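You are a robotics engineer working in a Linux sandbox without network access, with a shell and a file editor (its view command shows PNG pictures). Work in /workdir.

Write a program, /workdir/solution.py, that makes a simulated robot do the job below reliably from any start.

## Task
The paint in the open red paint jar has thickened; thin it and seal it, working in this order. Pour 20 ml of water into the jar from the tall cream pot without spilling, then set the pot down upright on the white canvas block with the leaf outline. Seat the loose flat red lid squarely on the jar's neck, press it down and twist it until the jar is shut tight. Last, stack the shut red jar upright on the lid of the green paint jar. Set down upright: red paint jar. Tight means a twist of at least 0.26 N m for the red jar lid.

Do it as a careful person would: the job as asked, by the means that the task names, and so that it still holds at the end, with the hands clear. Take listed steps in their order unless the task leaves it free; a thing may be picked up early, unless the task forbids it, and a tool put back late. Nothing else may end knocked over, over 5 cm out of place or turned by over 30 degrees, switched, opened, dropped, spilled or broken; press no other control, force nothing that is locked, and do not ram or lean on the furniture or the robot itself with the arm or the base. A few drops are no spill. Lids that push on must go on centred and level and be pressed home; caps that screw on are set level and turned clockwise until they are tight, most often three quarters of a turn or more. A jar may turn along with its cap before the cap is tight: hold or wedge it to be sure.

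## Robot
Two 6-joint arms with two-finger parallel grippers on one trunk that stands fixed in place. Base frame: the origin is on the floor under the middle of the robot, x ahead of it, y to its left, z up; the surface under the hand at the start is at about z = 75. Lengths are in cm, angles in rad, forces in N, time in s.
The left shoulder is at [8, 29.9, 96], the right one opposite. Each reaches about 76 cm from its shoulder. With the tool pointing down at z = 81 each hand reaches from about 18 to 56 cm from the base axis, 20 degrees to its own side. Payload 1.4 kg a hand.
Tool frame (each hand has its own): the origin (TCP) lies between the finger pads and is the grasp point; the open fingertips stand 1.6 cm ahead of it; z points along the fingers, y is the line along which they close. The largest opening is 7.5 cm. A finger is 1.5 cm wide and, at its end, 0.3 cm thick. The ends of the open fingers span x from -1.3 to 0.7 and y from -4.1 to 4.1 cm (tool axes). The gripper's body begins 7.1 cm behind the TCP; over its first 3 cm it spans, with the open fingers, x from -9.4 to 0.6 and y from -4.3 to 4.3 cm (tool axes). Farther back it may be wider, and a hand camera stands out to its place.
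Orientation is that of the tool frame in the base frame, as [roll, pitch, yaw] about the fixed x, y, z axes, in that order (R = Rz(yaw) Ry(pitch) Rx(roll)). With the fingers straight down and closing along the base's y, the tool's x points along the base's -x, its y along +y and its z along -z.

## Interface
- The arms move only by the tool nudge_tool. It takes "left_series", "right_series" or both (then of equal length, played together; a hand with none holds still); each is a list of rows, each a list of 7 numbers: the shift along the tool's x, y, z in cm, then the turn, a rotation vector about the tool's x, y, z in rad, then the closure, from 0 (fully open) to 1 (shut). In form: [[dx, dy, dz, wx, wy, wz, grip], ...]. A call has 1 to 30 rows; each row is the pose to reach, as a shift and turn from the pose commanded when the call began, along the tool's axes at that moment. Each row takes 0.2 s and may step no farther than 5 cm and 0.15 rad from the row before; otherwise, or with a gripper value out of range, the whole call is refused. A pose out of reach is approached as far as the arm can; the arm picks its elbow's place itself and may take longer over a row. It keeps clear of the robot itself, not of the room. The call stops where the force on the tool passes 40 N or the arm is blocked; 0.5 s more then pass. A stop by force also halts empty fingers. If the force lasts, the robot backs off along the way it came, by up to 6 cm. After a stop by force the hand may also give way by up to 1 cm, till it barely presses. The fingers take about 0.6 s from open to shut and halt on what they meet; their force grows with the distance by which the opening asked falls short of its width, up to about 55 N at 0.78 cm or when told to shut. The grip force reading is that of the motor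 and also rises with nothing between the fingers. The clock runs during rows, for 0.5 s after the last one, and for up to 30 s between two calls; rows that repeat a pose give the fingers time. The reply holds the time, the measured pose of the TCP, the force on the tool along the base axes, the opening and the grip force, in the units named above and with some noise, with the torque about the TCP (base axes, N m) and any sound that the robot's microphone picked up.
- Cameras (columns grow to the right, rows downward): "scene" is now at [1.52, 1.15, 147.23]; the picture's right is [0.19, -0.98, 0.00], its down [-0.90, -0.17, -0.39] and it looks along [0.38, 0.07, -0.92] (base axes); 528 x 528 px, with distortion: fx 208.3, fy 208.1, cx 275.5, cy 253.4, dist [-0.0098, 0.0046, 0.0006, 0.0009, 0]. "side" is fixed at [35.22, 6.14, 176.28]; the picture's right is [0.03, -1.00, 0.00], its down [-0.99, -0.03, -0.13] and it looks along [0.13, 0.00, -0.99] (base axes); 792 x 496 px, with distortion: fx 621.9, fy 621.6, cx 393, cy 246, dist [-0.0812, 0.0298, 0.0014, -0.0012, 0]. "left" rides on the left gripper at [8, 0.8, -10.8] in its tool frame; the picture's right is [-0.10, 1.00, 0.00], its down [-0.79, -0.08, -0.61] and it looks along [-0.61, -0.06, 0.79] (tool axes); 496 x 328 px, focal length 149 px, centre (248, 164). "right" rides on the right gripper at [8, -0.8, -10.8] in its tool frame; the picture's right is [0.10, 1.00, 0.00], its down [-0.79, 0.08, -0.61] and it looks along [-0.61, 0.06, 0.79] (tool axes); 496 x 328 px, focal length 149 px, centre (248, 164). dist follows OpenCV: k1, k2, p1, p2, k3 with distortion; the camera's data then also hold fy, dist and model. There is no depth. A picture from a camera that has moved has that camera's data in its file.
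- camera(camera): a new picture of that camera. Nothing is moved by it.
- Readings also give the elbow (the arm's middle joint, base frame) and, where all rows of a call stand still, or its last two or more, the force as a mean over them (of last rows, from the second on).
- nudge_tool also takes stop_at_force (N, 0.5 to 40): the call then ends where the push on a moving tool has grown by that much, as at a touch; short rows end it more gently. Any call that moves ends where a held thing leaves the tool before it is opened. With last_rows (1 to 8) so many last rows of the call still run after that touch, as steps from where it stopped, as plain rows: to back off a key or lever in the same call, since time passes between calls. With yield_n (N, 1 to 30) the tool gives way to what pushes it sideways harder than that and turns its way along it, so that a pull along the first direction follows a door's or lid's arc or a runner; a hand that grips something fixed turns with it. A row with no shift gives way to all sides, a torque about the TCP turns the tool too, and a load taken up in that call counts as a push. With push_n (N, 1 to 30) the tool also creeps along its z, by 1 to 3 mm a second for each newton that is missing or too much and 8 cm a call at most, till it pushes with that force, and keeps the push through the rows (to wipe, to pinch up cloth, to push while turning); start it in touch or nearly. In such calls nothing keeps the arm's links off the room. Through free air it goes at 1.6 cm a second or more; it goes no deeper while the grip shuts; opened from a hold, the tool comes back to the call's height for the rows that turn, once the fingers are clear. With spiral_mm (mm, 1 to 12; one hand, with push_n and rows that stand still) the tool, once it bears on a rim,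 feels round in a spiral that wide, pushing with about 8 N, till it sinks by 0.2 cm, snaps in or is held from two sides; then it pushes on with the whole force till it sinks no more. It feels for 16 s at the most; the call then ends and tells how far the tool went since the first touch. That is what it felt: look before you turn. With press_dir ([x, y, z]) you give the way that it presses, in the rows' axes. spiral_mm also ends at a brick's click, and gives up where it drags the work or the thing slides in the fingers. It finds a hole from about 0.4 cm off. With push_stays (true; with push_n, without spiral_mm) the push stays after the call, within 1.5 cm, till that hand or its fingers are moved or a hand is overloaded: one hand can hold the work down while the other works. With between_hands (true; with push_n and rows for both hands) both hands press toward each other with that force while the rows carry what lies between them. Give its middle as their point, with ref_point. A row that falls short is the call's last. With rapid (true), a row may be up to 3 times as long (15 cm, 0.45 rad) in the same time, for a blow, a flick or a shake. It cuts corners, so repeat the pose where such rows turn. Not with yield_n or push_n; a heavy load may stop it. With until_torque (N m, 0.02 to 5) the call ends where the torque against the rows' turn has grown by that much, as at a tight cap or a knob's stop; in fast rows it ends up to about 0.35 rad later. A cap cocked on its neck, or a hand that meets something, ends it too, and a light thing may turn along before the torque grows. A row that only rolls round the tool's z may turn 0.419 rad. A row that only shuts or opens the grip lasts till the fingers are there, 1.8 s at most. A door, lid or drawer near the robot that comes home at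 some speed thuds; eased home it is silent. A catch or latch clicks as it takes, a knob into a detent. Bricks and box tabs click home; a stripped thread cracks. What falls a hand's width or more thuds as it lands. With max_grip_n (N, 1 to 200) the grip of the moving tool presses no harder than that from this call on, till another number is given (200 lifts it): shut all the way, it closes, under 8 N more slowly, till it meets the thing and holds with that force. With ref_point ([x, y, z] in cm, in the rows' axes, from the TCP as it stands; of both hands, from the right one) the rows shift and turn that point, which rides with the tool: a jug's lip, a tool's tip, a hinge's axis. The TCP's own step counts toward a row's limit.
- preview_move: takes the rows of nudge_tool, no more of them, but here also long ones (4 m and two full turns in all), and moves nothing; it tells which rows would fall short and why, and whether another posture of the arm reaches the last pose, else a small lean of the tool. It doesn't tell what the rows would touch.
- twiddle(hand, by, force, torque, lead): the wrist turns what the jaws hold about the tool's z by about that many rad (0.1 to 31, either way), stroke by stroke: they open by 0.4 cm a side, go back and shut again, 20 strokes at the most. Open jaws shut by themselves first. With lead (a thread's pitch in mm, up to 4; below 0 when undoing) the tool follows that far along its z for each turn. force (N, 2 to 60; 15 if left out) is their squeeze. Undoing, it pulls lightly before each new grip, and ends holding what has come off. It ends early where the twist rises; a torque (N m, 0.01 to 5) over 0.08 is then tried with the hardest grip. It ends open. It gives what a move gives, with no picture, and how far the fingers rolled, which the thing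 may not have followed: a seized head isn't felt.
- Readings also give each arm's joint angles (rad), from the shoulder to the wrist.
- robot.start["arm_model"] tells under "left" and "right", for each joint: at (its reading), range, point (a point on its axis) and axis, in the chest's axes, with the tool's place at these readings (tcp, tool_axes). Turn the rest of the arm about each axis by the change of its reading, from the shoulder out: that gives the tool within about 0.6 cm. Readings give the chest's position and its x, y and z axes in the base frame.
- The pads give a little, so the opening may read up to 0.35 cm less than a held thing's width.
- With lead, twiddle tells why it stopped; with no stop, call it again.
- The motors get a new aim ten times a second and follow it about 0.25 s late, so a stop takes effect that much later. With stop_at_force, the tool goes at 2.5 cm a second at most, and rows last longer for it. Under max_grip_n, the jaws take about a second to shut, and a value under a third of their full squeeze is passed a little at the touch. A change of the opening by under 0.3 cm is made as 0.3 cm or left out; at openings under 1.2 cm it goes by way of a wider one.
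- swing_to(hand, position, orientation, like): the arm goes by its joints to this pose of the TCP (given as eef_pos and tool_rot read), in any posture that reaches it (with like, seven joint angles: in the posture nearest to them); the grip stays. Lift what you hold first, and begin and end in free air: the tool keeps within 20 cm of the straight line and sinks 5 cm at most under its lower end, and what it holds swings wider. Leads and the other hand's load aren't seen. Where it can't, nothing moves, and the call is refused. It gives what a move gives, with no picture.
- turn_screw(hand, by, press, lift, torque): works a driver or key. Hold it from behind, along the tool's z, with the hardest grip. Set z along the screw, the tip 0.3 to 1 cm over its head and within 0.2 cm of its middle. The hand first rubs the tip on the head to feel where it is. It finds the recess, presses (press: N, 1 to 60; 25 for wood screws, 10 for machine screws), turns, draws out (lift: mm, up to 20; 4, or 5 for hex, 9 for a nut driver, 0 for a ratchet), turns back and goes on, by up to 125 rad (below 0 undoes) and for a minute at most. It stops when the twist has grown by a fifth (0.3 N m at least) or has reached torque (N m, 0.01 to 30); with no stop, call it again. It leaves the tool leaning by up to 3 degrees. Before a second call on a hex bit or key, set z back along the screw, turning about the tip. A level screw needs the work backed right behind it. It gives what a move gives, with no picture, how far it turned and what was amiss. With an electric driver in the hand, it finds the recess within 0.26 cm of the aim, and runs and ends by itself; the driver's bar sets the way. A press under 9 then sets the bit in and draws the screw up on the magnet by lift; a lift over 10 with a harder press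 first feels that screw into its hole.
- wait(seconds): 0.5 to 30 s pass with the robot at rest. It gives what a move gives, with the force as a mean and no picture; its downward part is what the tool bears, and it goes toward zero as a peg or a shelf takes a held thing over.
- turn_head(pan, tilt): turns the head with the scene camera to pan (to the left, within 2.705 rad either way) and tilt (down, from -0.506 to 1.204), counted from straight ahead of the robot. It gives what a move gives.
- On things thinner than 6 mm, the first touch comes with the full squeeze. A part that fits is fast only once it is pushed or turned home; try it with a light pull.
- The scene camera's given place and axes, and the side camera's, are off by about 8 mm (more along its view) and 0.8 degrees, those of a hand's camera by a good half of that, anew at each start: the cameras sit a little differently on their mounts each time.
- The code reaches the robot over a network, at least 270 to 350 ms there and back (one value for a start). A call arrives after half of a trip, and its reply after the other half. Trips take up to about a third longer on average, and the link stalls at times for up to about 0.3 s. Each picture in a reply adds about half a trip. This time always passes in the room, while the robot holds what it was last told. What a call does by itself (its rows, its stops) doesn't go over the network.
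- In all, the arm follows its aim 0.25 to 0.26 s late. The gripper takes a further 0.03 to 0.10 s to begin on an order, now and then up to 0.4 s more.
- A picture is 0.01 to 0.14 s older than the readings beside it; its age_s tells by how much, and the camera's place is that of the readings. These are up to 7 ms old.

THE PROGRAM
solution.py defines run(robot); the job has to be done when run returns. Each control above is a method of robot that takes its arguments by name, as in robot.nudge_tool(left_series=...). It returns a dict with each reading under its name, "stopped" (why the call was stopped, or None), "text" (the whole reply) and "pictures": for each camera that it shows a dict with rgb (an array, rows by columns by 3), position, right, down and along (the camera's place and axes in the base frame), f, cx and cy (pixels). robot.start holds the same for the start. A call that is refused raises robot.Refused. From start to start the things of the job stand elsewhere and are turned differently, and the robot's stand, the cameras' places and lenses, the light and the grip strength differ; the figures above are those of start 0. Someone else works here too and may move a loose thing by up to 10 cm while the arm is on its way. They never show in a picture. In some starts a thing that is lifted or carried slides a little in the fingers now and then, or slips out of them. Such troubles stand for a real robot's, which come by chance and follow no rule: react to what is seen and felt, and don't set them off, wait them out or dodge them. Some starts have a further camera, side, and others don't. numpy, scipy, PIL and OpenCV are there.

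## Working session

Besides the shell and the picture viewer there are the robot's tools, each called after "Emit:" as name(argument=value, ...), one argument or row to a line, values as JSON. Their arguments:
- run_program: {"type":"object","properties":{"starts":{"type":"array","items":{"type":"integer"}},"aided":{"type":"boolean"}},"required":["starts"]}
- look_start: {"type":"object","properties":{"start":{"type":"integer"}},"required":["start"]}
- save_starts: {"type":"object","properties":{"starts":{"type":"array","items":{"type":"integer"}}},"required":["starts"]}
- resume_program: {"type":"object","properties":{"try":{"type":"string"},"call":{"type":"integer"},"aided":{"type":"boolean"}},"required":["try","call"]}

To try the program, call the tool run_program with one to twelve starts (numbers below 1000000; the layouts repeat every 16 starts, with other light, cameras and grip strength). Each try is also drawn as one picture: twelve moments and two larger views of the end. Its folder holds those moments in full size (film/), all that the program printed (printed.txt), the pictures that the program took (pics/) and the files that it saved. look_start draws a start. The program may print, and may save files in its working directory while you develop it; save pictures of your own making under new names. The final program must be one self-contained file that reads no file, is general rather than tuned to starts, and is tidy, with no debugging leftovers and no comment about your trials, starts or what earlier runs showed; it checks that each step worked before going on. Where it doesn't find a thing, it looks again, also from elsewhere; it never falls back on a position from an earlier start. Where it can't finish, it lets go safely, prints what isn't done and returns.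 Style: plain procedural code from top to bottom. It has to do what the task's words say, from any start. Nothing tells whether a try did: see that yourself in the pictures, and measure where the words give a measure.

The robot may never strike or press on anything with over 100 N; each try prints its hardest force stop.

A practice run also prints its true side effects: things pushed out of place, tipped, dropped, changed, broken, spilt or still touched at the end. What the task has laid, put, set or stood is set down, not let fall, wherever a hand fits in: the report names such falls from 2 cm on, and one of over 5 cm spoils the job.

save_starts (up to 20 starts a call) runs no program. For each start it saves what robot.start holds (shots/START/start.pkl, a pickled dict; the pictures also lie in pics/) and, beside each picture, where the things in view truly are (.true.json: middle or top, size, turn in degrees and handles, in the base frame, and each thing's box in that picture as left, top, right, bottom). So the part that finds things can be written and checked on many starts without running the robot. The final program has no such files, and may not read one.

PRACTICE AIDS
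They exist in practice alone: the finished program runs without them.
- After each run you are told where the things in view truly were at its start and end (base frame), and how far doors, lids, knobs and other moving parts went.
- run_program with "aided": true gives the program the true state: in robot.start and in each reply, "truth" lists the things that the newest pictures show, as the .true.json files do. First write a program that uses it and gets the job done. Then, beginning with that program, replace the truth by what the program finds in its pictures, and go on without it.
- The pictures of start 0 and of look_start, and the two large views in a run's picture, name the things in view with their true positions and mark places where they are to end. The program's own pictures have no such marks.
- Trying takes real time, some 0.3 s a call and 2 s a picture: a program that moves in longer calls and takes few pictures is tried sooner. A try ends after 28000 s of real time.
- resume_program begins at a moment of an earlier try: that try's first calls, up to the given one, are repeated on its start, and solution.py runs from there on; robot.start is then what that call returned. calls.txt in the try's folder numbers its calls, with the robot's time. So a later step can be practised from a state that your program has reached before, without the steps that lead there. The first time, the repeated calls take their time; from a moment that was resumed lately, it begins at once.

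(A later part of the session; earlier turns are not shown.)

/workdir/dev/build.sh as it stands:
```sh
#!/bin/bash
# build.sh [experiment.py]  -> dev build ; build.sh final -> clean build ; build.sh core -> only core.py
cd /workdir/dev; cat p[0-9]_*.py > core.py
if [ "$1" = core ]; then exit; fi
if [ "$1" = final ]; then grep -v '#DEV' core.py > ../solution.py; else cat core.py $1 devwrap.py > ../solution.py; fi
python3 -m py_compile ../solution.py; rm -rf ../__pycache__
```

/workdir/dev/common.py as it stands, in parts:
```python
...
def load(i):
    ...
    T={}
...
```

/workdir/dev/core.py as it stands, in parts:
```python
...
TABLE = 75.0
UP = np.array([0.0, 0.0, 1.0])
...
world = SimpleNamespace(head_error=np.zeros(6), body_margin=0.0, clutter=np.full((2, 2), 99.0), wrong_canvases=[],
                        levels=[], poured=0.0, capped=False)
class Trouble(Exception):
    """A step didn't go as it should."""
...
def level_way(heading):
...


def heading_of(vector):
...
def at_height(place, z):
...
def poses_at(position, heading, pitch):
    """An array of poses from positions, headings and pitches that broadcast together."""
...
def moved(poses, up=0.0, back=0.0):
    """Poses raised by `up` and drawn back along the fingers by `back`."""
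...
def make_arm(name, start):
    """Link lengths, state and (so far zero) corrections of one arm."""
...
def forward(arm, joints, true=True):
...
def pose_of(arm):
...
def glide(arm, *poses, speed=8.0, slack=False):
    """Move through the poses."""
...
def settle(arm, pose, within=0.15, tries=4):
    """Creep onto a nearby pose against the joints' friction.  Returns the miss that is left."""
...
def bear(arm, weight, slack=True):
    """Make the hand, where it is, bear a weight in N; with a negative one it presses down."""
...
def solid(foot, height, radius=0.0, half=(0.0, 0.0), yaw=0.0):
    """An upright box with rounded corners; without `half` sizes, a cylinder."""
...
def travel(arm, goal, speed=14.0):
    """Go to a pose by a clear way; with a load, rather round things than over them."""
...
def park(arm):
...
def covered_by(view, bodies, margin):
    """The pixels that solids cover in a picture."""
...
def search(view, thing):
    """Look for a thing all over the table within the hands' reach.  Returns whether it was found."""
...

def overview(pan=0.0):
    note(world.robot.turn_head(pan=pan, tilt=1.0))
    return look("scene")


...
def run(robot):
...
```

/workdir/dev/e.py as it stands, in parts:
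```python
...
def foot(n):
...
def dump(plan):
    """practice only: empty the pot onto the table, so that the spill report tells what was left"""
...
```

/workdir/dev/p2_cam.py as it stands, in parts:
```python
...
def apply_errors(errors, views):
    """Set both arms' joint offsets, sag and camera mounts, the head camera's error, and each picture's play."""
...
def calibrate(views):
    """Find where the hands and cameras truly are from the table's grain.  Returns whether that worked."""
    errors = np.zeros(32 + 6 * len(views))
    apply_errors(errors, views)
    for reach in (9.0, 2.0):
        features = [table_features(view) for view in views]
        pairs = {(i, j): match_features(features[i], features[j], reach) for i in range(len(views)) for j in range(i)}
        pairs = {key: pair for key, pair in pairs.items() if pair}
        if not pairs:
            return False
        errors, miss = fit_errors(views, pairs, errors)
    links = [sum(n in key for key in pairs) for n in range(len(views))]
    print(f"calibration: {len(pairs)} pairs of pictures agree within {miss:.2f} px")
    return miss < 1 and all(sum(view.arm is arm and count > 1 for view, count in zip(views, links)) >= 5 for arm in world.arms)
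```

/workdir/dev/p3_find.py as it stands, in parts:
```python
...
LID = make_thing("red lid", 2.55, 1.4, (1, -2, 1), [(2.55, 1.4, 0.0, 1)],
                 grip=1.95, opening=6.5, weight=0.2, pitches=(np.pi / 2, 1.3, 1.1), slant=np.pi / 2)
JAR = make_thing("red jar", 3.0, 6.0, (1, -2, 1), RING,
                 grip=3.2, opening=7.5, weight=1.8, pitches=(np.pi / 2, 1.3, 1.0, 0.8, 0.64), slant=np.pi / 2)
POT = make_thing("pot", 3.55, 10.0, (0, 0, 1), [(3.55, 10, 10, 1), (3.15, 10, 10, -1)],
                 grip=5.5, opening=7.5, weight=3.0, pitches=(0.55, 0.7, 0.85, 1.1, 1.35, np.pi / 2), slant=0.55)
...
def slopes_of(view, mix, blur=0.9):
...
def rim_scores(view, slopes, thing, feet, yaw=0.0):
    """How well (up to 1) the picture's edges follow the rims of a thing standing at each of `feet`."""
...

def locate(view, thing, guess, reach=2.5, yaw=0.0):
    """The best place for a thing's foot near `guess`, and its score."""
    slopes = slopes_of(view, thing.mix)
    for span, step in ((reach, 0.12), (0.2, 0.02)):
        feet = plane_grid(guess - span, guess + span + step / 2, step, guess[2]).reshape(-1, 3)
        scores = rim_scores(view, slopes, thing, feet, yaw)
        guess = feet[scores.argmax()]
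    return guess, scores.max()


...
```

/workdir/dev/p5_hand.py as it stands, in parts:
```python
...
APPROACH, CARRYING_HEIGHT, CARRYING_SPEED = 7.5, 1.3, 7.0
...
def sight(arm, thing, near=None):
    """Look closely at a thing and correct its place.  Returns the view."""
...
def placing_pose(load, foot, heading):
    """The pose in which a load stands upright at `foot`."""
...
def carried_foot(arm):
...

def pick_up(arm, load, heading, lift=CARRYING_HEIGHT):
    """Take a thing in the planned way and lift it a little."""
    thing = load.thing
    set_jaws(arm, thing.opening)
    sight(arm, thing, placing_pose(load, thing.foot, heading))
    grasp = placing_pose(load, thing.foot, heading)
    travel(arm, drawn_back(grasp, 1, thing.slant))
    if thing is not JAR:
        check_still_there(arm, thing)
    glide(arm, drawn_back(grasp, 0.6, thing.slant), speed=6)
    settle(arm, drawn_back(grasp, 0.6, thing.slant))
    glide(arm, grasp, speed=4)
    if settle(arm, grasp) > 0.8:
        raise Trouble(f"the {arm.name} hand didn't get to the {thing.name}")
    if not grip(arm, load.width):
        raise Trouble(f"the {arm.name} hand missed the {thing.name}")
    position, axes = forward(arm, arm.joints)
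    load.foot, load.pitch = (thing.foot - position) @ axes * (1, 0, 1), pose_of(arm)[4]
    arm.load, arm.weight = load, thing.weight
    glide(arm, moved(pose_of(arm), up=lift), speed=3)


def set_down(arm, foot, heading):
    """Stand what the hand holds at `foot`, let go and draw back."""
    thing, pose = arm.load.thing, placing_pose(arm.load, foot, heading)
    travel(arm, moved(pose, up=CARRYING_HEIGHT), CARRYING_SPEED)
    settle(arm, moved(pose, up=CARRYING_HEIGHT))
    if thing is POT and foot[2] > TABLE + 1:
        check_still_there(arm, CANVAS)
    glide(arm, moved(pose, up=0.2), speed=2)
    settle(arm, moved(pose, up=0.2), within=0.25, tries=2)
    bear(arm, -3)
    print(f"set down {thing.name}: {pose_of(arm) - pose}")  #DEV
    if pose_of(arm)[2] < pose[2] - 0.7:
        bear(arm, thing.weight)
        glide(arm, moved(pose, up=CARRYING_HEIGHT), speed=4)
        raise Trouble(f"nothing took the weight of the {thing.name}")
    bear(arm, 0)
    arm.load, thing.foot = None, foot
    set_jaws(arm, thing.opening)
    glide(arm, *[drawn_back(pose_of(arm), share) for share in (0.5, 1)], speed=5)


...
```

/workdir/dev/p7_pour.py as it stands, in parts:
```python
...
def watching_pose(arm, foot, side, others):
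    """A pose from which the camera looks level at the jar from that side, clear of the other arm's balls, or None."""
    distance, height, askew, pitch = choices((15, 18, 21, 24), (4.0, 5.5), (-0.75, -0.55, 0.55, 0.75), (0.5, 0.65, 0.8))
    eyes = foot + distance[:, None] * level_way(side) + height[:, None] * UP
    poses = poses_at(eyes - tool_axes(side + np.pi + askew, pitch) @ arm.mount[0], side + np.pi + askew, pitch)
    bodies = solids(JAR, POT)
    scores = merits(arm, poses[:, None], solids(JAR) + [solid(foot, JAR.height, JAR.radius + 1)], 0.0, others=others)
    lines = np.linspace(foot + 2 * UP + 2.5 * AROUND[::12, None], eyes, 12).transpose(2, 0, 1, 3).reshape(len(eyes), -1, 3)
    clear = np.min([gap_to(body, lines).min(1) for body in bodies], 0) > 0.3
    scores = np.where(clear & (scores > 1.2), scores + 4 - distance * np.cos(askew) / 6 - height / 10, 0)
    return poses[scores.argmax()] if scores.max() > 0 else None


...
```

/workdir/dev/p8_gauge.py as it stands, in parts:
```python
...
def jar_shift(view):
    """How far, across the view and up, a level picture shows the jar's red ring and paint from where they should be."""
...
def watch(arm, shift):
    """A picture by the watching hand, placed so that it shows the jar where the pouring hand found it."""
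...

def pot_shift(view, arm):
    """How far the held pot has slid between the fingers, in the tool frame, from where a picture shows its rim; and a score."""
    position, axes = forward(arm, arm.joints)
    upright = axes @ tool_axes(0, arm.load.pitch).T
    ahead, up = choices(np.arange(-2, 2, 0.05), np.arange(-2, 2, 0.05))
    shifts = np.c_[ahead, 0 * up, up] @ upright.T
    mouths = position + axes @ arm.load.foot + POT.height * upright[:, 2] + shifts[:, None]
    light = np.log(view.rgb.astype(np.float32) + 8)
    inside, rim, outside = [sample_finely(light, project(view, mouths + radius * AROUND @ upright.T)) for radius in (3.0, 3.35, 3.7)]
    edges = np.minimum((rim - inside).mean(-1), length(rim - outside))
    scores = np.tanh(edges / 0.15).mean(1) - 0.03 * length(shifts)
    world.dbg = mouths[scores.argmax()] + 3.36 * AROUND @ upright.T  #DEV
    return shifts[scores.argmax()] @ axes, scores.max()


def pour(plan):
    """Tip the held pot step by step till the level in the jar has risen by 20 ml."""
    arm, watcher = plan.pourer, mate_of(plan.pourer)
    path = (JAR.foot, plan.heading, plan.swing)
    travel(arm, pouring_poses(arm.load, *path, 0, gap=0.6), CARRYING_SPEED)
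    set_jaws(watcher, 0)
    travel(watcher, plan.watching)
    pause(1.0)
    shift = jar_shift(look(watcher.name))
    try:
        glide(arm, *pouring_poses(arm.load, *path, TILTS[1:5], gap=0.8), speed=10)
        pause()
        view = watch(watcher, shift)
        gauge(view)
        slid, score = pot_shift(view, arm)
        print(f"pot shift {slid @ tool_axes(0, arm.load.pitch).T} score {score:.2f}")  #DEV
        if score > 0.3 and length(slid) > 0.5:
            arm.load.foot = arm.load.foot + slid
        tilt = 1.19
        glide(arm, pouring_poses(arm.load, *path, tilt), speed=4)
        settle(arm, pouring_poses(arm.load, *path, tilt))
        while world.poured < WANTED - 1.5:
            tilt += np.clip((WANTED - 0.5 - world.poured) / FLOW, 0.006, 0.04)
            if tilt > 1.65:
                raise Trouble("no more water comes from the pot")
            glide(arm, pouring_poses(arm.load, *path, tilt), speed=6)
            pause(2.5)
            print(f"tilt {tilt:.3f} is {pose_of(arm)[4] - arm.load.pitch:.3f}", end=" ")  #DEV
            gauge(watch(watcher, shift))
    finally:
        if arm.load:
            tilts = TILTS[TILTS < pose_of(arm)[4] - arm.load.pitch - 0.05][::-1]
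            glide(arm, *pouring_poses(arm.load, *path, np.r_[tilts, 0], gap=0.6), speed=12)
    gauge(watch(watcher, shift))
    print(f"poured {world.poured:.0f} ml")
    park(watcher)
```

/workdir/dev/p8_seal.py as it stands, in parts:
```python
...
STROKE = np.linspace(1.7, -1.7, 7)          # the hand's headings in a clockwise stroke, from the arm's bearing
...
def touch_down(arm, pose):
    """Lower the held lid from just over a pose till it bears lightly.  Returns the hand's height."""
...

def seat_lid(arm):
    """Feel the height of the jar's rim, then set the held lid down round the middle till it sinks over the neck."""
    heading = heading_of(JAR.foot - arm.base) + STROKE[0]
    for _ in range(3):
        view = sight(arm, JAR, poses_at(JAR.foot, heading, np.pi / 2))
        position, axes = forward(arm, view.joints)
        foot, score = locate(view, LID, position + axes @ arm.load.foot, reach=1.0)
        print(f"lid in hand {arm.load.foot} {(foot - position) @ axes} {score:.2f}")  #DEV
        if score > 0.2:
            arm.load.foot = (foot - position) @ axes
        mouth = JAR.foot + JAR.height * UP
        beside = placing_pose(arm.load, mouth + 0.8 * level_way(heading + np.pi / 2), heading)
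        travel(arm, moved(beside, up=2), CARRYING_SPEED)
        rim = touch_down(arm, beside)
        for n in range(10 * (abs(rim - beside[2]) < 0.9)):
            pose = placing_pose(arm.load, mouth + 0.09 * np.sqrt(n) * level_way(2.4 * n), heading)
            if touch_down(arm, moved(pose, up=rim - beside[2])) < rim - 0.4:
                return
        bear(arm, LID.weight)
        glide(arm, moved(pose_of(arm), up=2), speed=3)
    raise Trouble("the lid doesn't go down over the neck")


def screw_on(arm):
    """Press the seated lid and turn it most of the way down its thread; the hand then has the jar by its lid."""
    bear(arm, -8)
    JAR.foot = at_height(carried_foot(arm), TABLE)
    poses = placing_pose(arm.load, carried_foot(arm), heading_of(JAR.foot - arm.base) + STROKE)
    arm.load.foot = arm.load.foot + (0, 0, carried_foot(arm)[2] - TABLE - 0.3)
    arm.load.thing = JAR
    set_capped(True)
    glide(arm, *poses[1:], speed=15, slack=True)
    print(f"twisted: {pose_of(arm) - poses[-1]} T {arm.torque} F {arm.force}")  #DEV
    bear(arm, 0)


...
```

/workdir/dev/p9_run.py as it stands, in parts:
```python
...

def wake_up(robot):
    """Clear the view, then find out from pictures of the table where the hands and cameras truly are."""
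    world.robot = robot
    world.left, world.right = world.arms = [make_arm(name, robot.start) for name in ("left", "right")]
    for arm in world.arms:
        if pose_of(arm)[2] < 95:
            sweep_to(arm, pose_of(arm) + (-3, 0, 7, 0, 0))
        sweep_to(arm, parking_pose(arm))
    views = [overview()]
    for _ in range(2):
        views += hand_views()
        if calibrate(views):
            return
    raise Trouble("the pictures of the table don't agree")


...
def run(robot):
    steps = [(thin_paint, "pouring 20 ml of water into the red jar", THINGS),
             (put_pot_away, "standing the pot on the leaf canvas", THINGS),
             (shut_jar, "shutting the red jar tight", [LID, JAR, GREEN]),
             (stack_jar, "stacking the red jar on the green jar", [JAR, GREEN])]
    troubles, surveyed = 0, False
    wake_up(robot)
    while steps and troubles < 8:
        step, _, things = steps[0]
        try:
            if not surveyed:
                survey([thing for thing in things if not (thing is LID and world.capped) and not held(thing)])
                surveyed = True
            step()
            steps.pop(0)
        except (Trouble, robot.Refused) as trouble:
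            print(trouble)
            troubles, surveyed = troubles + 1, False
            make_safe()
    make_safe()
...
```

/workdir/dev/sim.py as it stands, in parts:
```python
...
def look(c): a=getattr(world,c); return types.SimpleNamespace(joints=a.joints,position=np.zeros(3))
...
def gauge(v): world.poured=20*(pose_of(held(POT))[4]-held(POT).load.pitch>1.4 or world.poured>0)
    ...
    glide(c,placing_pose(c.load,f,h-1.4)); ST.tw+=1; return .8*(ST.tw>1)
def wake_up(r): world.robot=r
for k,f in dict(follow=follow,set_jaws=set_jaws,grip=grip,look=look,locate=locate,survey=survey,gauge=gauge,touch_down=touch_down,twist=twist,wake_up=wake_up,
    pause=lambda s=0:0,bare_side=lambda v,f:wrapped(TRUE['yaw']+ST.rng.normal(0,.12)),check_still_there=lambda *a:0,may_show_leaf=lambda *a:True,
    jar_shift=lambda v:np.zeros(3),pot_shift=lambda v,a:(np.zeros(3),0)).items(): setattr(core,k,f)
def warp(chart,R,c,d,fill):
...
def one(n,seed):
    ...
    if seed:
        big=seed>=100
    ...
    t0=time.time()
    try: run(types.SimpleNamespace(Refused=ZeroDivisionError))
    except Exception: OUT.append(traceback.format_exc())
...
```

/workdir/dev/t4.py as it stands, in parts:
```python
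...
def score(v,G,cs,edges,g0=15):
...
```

View /workdir/dev/m.png

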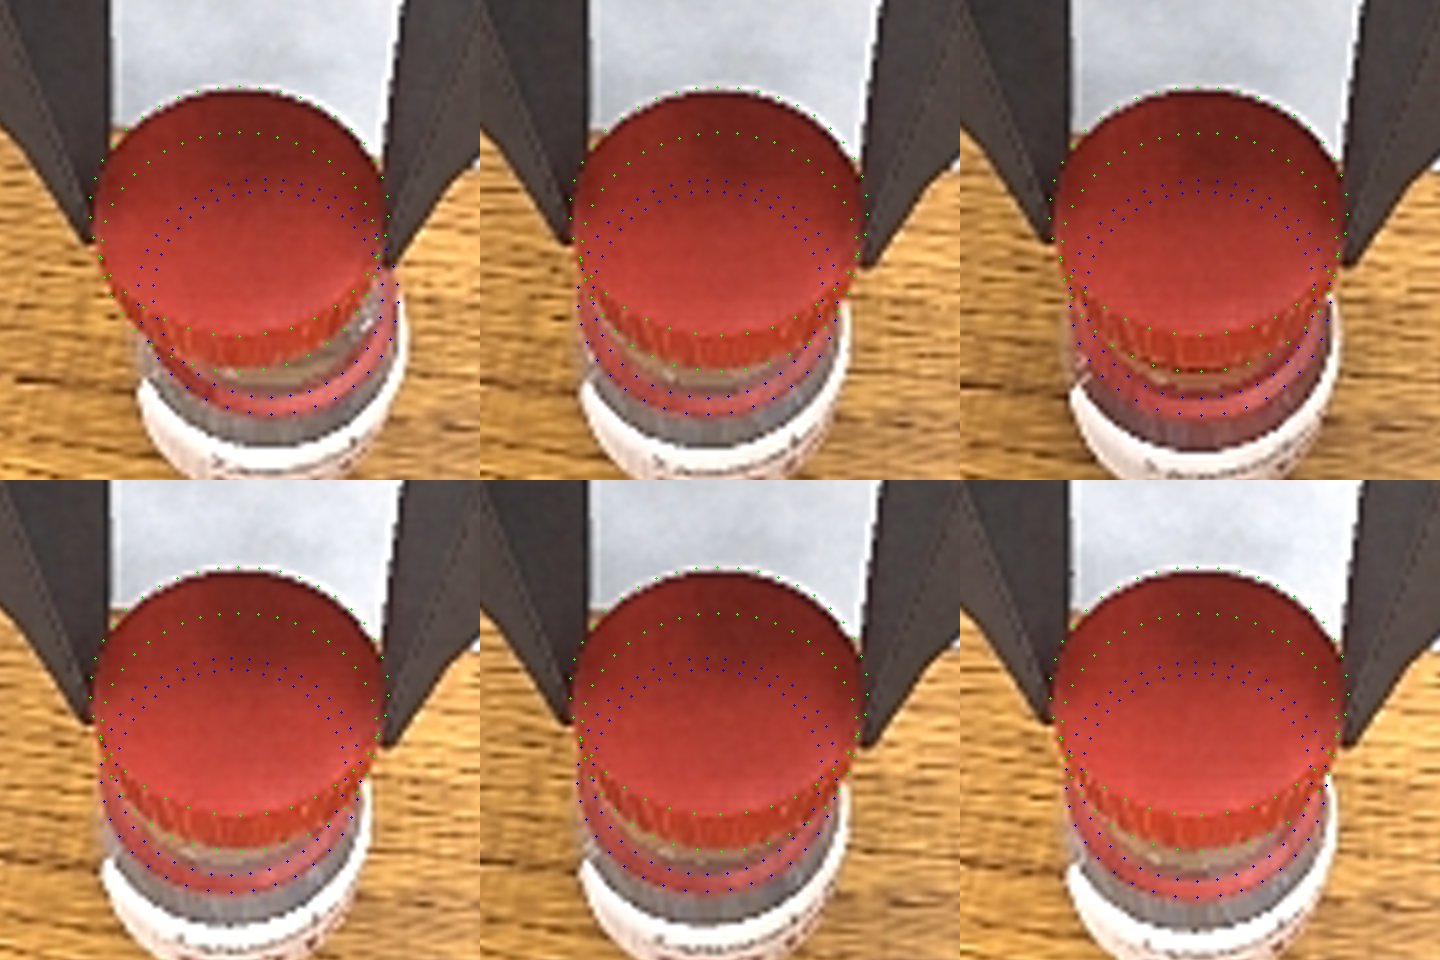

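```bash
cd /workdir/dev; python3 - <<'E'
import re
def sub(f,a,b):
    s=open(f).read(); assert s.count(a)==1,(f,a,s.count(a)); open(f,'w').write(s.replace(a,b))
def cut(f,a,b,new=''):
    s=open(f).read(); i=s.index(a); j=s.index(b,i); open(f,'w').write(s[:i]+new+s[j:])
# locate with hidden pixels
sub('p3_find.py','''def locate(view, thing, guess, reach=2.5, yaw=0.0):
    """The best place for a thing's foot near `guess`, and its score."""
    slopes = slopes_of(view, thing.mix)
''','''def locate(view, thing, guess, reach=2.5, yaw=0.0, screens=()):
    """The best place for a thing's foot near `guess`, and its score; `screens` are solids that hide a part of it."""
    slopes = slopes_of(view, thing.mix) * ~covered_by(view, screens, 0.15)[..., None]
''')
# pot slide
cut('p8_gauge.py','def pot_shift(','def pour(')
cut('p8_gauge.py','''        view = watch(watcher, shift)
        gauge(view)''','        tilt = 1.19','        gauge(watch(watcher, shift))\n')
sub('p8_gauge.py','''    shift = jar_shift(look(watcher.name))
''','''    shift = jar_shift(look(watcher.name))
    check_hold(arm)
''')
sub('p5_hand.py','''def pick_up(arm, load, heading, lift=CARRYING_HEIGHT):''','''def pot_drop(arm):
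    """How much lower than reckoned the hand's camera sees the outline of the held pot."""
    view, drops = look(arm.name), np.arange(-0.8, 3.5, 0.04)
    shape = SimpleNamespace(rims=[(POT.radius, POT.height, 0.0, 1)], half=POT.half)
    scores = rim_scores(view, slopes_of(view, POT.mix), shape, carried_foot(arm) - drops[:, None] * UP)
    print(f"pot drop {drops[scores.argmax()]:.2f} score {scores.max():.2f} other {scores[abs(drops - drops[scores.argmax()]) > 0.5].max():.2f}")  #DEV
    return drops[scores.argmax()]


def check_hold(arm):
    """Make sure that the pot sits between the fingers as it did when it was gripped."""
    slide = pot_drop(arm) - arm.load.drop
    if slide > 0.4:
        arm.load.foot = arm.load.foot - slide * UP @ forward(arm, arm.joints)[1]
        raise Trouble(f"the pot has slid by {slide:.1f} cm between the fingers")


def pick_up(arm, load, heading):''')
sub('p5_hand.py','''    arm.load, arm.weight = load, thing.weight
    glide(arm, moved(pose_of(arm), up=lift), speed=3)
''','''    arm.load, arm.weight = load, thing.weight
    load.drop = pot_drop(arm) if thing is POT else 0.0
    glide(arm, moved(pose_of(arm), up=CARRYING_HEIGHT), speed=3)
    if thing is POT:
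        check_hold(arm)
''')
sub('p5_hand.py','''    travel(arm, moved(pose, up=CARRYING_HEIGHT), CARRYING_SPEED)
    settle(arm, moved(pose, up=CARRYING_HEIGHT))
    if thing is POT and foot[2] > TABLE + 1:
''','''    raised = foot[2] > TABLE + 1
    over = moved(pose, up=CARRYING_HEIGHT + 1.3 * raised)
    travel(arm, over, CARRYING_SPEED)
    settle(arm, over)
    if thing is POT and raised:
''')
sub('p5_hand.py','''        glide(arm, moved(pose, up=CARRYING_HEIGHT), speed=4)
        raise''','''        glide(arm, over, speed=4)
        raise''')
sub('p7_pour.py','''np.where(clear & (scores > 1.2), scores''','''np.where(clear & (scores > 1.2) & (poses[:, 2] > TABLE + 3.3), scores''')
cut('p8_seal.py','def seat_lid(','def screw_on(','''def lid_offset(arm):
    """How far the lid that rests on the jar's rim is from its middle, by the red ring that shows beneath the lid."""
    view, (position, axes) = look(arm.name), forward(arm, arm.joints)
    lid, lid_score = locate(view, LID, carried_foot(arm), reach=1.0)
    jar, jar_score = locate(view, JAR, at_height(JAR.foot, lid[2] - JAR.height), 1.0, screens=[solid(lid, LID.height, LID.radius)])
    print(f"lid in hand {(lid - position) @ axes} {lid_score:.2f} off {lid - jar} {jar_score:.2f}")  #DEV
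    if lid_score > 0.2:
        arm.load.foot = (lid - position) @ axes
    return at_height(carried_foot(arm) - (jar if jar_score > 0.1 else JAR.foot), 0)


def seat_lid(arm):
    """Feel the height of the jar's rim, then set the held lid down nearer and nearer the middle till it sinks over the neck."""
    heading = heading_of(JAR.foot - arm.base) + STROKE[0]
    for _ in range(3):
        sight(arm, JAR, poses_at(JAR.foot, heading, np.pi / 2))
        pose = placing_pose(arm.load, JAR.foot + JAR.height * UP + 0.8 * level_way(heading + np.pi / 2), heading)
        travel(arm, moved(pose, up=2), CARRYING_SPEED)
        rim, wander = touch_down(arm, pose), np.zeros(3)
        for n in range(12 * (abs(rim - pose[2]) < 0.9)):
            pose[:3] = at_height(pose[:3] - (0.6 if n else 1.0) * (lid_offset(arm) - wander), rim)
            wander = 0.02 * n * level_way(2.4 * n)
            if touch_down(arm, pose + (*wander, 0, 0)) < rim - 0.4:
                return
        bear(arm, LID.weight)
        glide(arm, moved(pose_of(arm), up=2), speed=3)
    raise Trouble("the lid doesn't go down over the neck")


''')
sub('sim.py',"pot_shift=lambda v,a:(np.zeros(3),0)","pot_drop=lambda a:0,lid_offset=lambda a:np.zeros(3)")
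sub('p9_run.py','''    wake_up(robot)
    while steps''','''    while steps''')
sub('p9_run.py','''    troubles, surveyed = 0, False
''','''    troubles, calibrated, surveyed = 0, False, False
    world.robot = robot
    world.left, world.right = world.arms = [make_arm(name, robot.start) for name in ("left", "right")]
''')
sub('p9_run.py','''            if not surveyed:
''','''            if not calibrated:
                wake_up()
                calibrated = True
            if not surveyed:
''')
sub('p9_run.py','''def wake_up(robot):''','def wake_up():')
sub('p9_run.py','''    world.robot = robot
    world.left, world.right = world.arms = [make_arm(name, robot.start) for name in ("left", "right")]
    for arm in world.arms:
        if pose''','''    for arm in world.arms:
        if pose''')
sub('p2_cam.py','def overview','def overview') if 0 else 0
E
cat fake.py | head -40; grep -n "world.table" p*.py | cut -c1-120
```

```text
import core,pickle,json,glob,numpy as np
from core import *
np.set_printoptions(precision=2,suppress=True,linewidth=200)
NAMES=dict(zip([t.name for t in THINGS],('red jar lid','red paint jar','brush pot','green paint jar','leaf canvas block')))
def layout(n):
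    S=pickle.load(open(f'/workdir/shots/{n}/start.pkl','rb')); T={}
    for f in glob.glob(f'/workdir/shots/{n}/pics/*.true.json'):
        d=json.load(open(f)); d=d if isinstance(d,list) else d.get('things',d)
        for o in d: T[o['name']]=o
    world.left,world.right=world.arms=[make_arm(n,S) for n in('left','right')]
    for a in world.arms: a.joints=a.aim=joints_for(a,parking_pose(a))[0]
    for t in THINGS: t.foot=at_height(T[NAMES[t.name]]['centre'],75)
    CANVAS.yaw=np.radians(T['leaf canvas block']['yaw']); JAR.yaw=np.radians(T['red paint jar']['yaw']+90)
    return S,T
import os
def charts(n):
    """table/clutter charts from a recorded run of the same layout, or a plain table"""
    import off,ds
    r=[r for r in ds.RUNS[:-1] if int(r.split('start')[1])%16==n]
    f=f'cache/chart{n}.pkl'
    if not os.path.exists(f):
        D,V,T=off.setup(r[0] if r else ds.RUNS[3 if n==13 else 6]); v=V[0]
        for a in world.arms: read_arm(a,D['log'][v.call-2]['reply'])
        for t in THINGS: t.foot=None
        chart_table(v); [search(v,t) for t in THINGS]; chart_clutter(v)
        pickle.dump((world.table,world.clutter,world.bare),open(f,'wb'))
    world.table,world.clutter,world.bare=pickle.load(open(f,'rb')); world.head_error=np.zeros(6)
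p4_plan.py:155:    margins = map_value(world.table, poses)
p6_survey.py:87:    scores = scores * (world.table > 0) * (reach < 72)
p6_survey.py:108:    world.table = CELL * ndimage.distance_transform_edt(hull_of(np.argwhere(wood)[:, ::-1], wood.shape)
p6_survey.py:114:    table = hull_of(project(view, chart_points()[world.table > 0]), robot.shape)
p6_survey.py:118:    world.bare = CELL * ndimage.distance_transform_edt((world.table > 0) & ~clutter & (charted(view, ~r
p8_seal.py:107:        for n in np.argsort(-scores)[:(scores > 1.3).sum() * (map_value(world.table, foot[None])[0] > 6)]
```

```bash
cd /workdir/dev; cat > ed.py <<'E'
def sub(f,a,b):
    s=open(f).read(); assert s.count(a)==1,(f,a,s.count(a)); open(f,'w').write(s.replace(a,b))
def cut(f,a,b,new=''):
    s=open(f).read(); i=s.index(a); j=s.index(b,i); open(f,'w').write(s[:i]+new+s[j:])
E
python3 - <<'E'
from ed import *
sub('p2_cam.py','''    return miss < 1 and all(sum(view.arm is arm and count > 1 for view, count in zip(views, links)) >= 5 for arm in world.arms)
''','''    good = miss < 1 and all(sum(view.arm is arm and count > 1 for view, count in zip(views, links)) >= 5 for arm in world.arms)
    apply_errors(errors * good, views)
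    return good
''')
sub('sim.py',"def wake_up(r): world.robot=r","def wake_up(): pass")
sub('sim.py',"run(types.SimpleNamespace(Refused=ZeroDivisionError))","core.make_arm=lambda n,s:getattr(world,n); run(types.SimpleNamespace(Refused=ZeroDivisionError,start=0))")
E
cat > e18.py <<'E'
_pour=pour
def pour(plan):
    _pour(plan); dump(plan)
_shut=shut_jar; _k=[]
def shut_jar():
    if not _k:
        _k.append(1); old=JAR.foot
        for a in world.arms: park(a)
        v=overview(); print('jar found after pour',search(v,JAR),JAR.foot-old); JAR.foot=old
    _shut()
E
./build.sh core; python3 sim.py 3 7 | cut -c1-200; cat x0.py e18.py > e.py; ./build.sh e.py
```

```text
3:0 2s grips 6 gap -0.3 done 
7:0 5s grips 6 gap -0.3 done 
```

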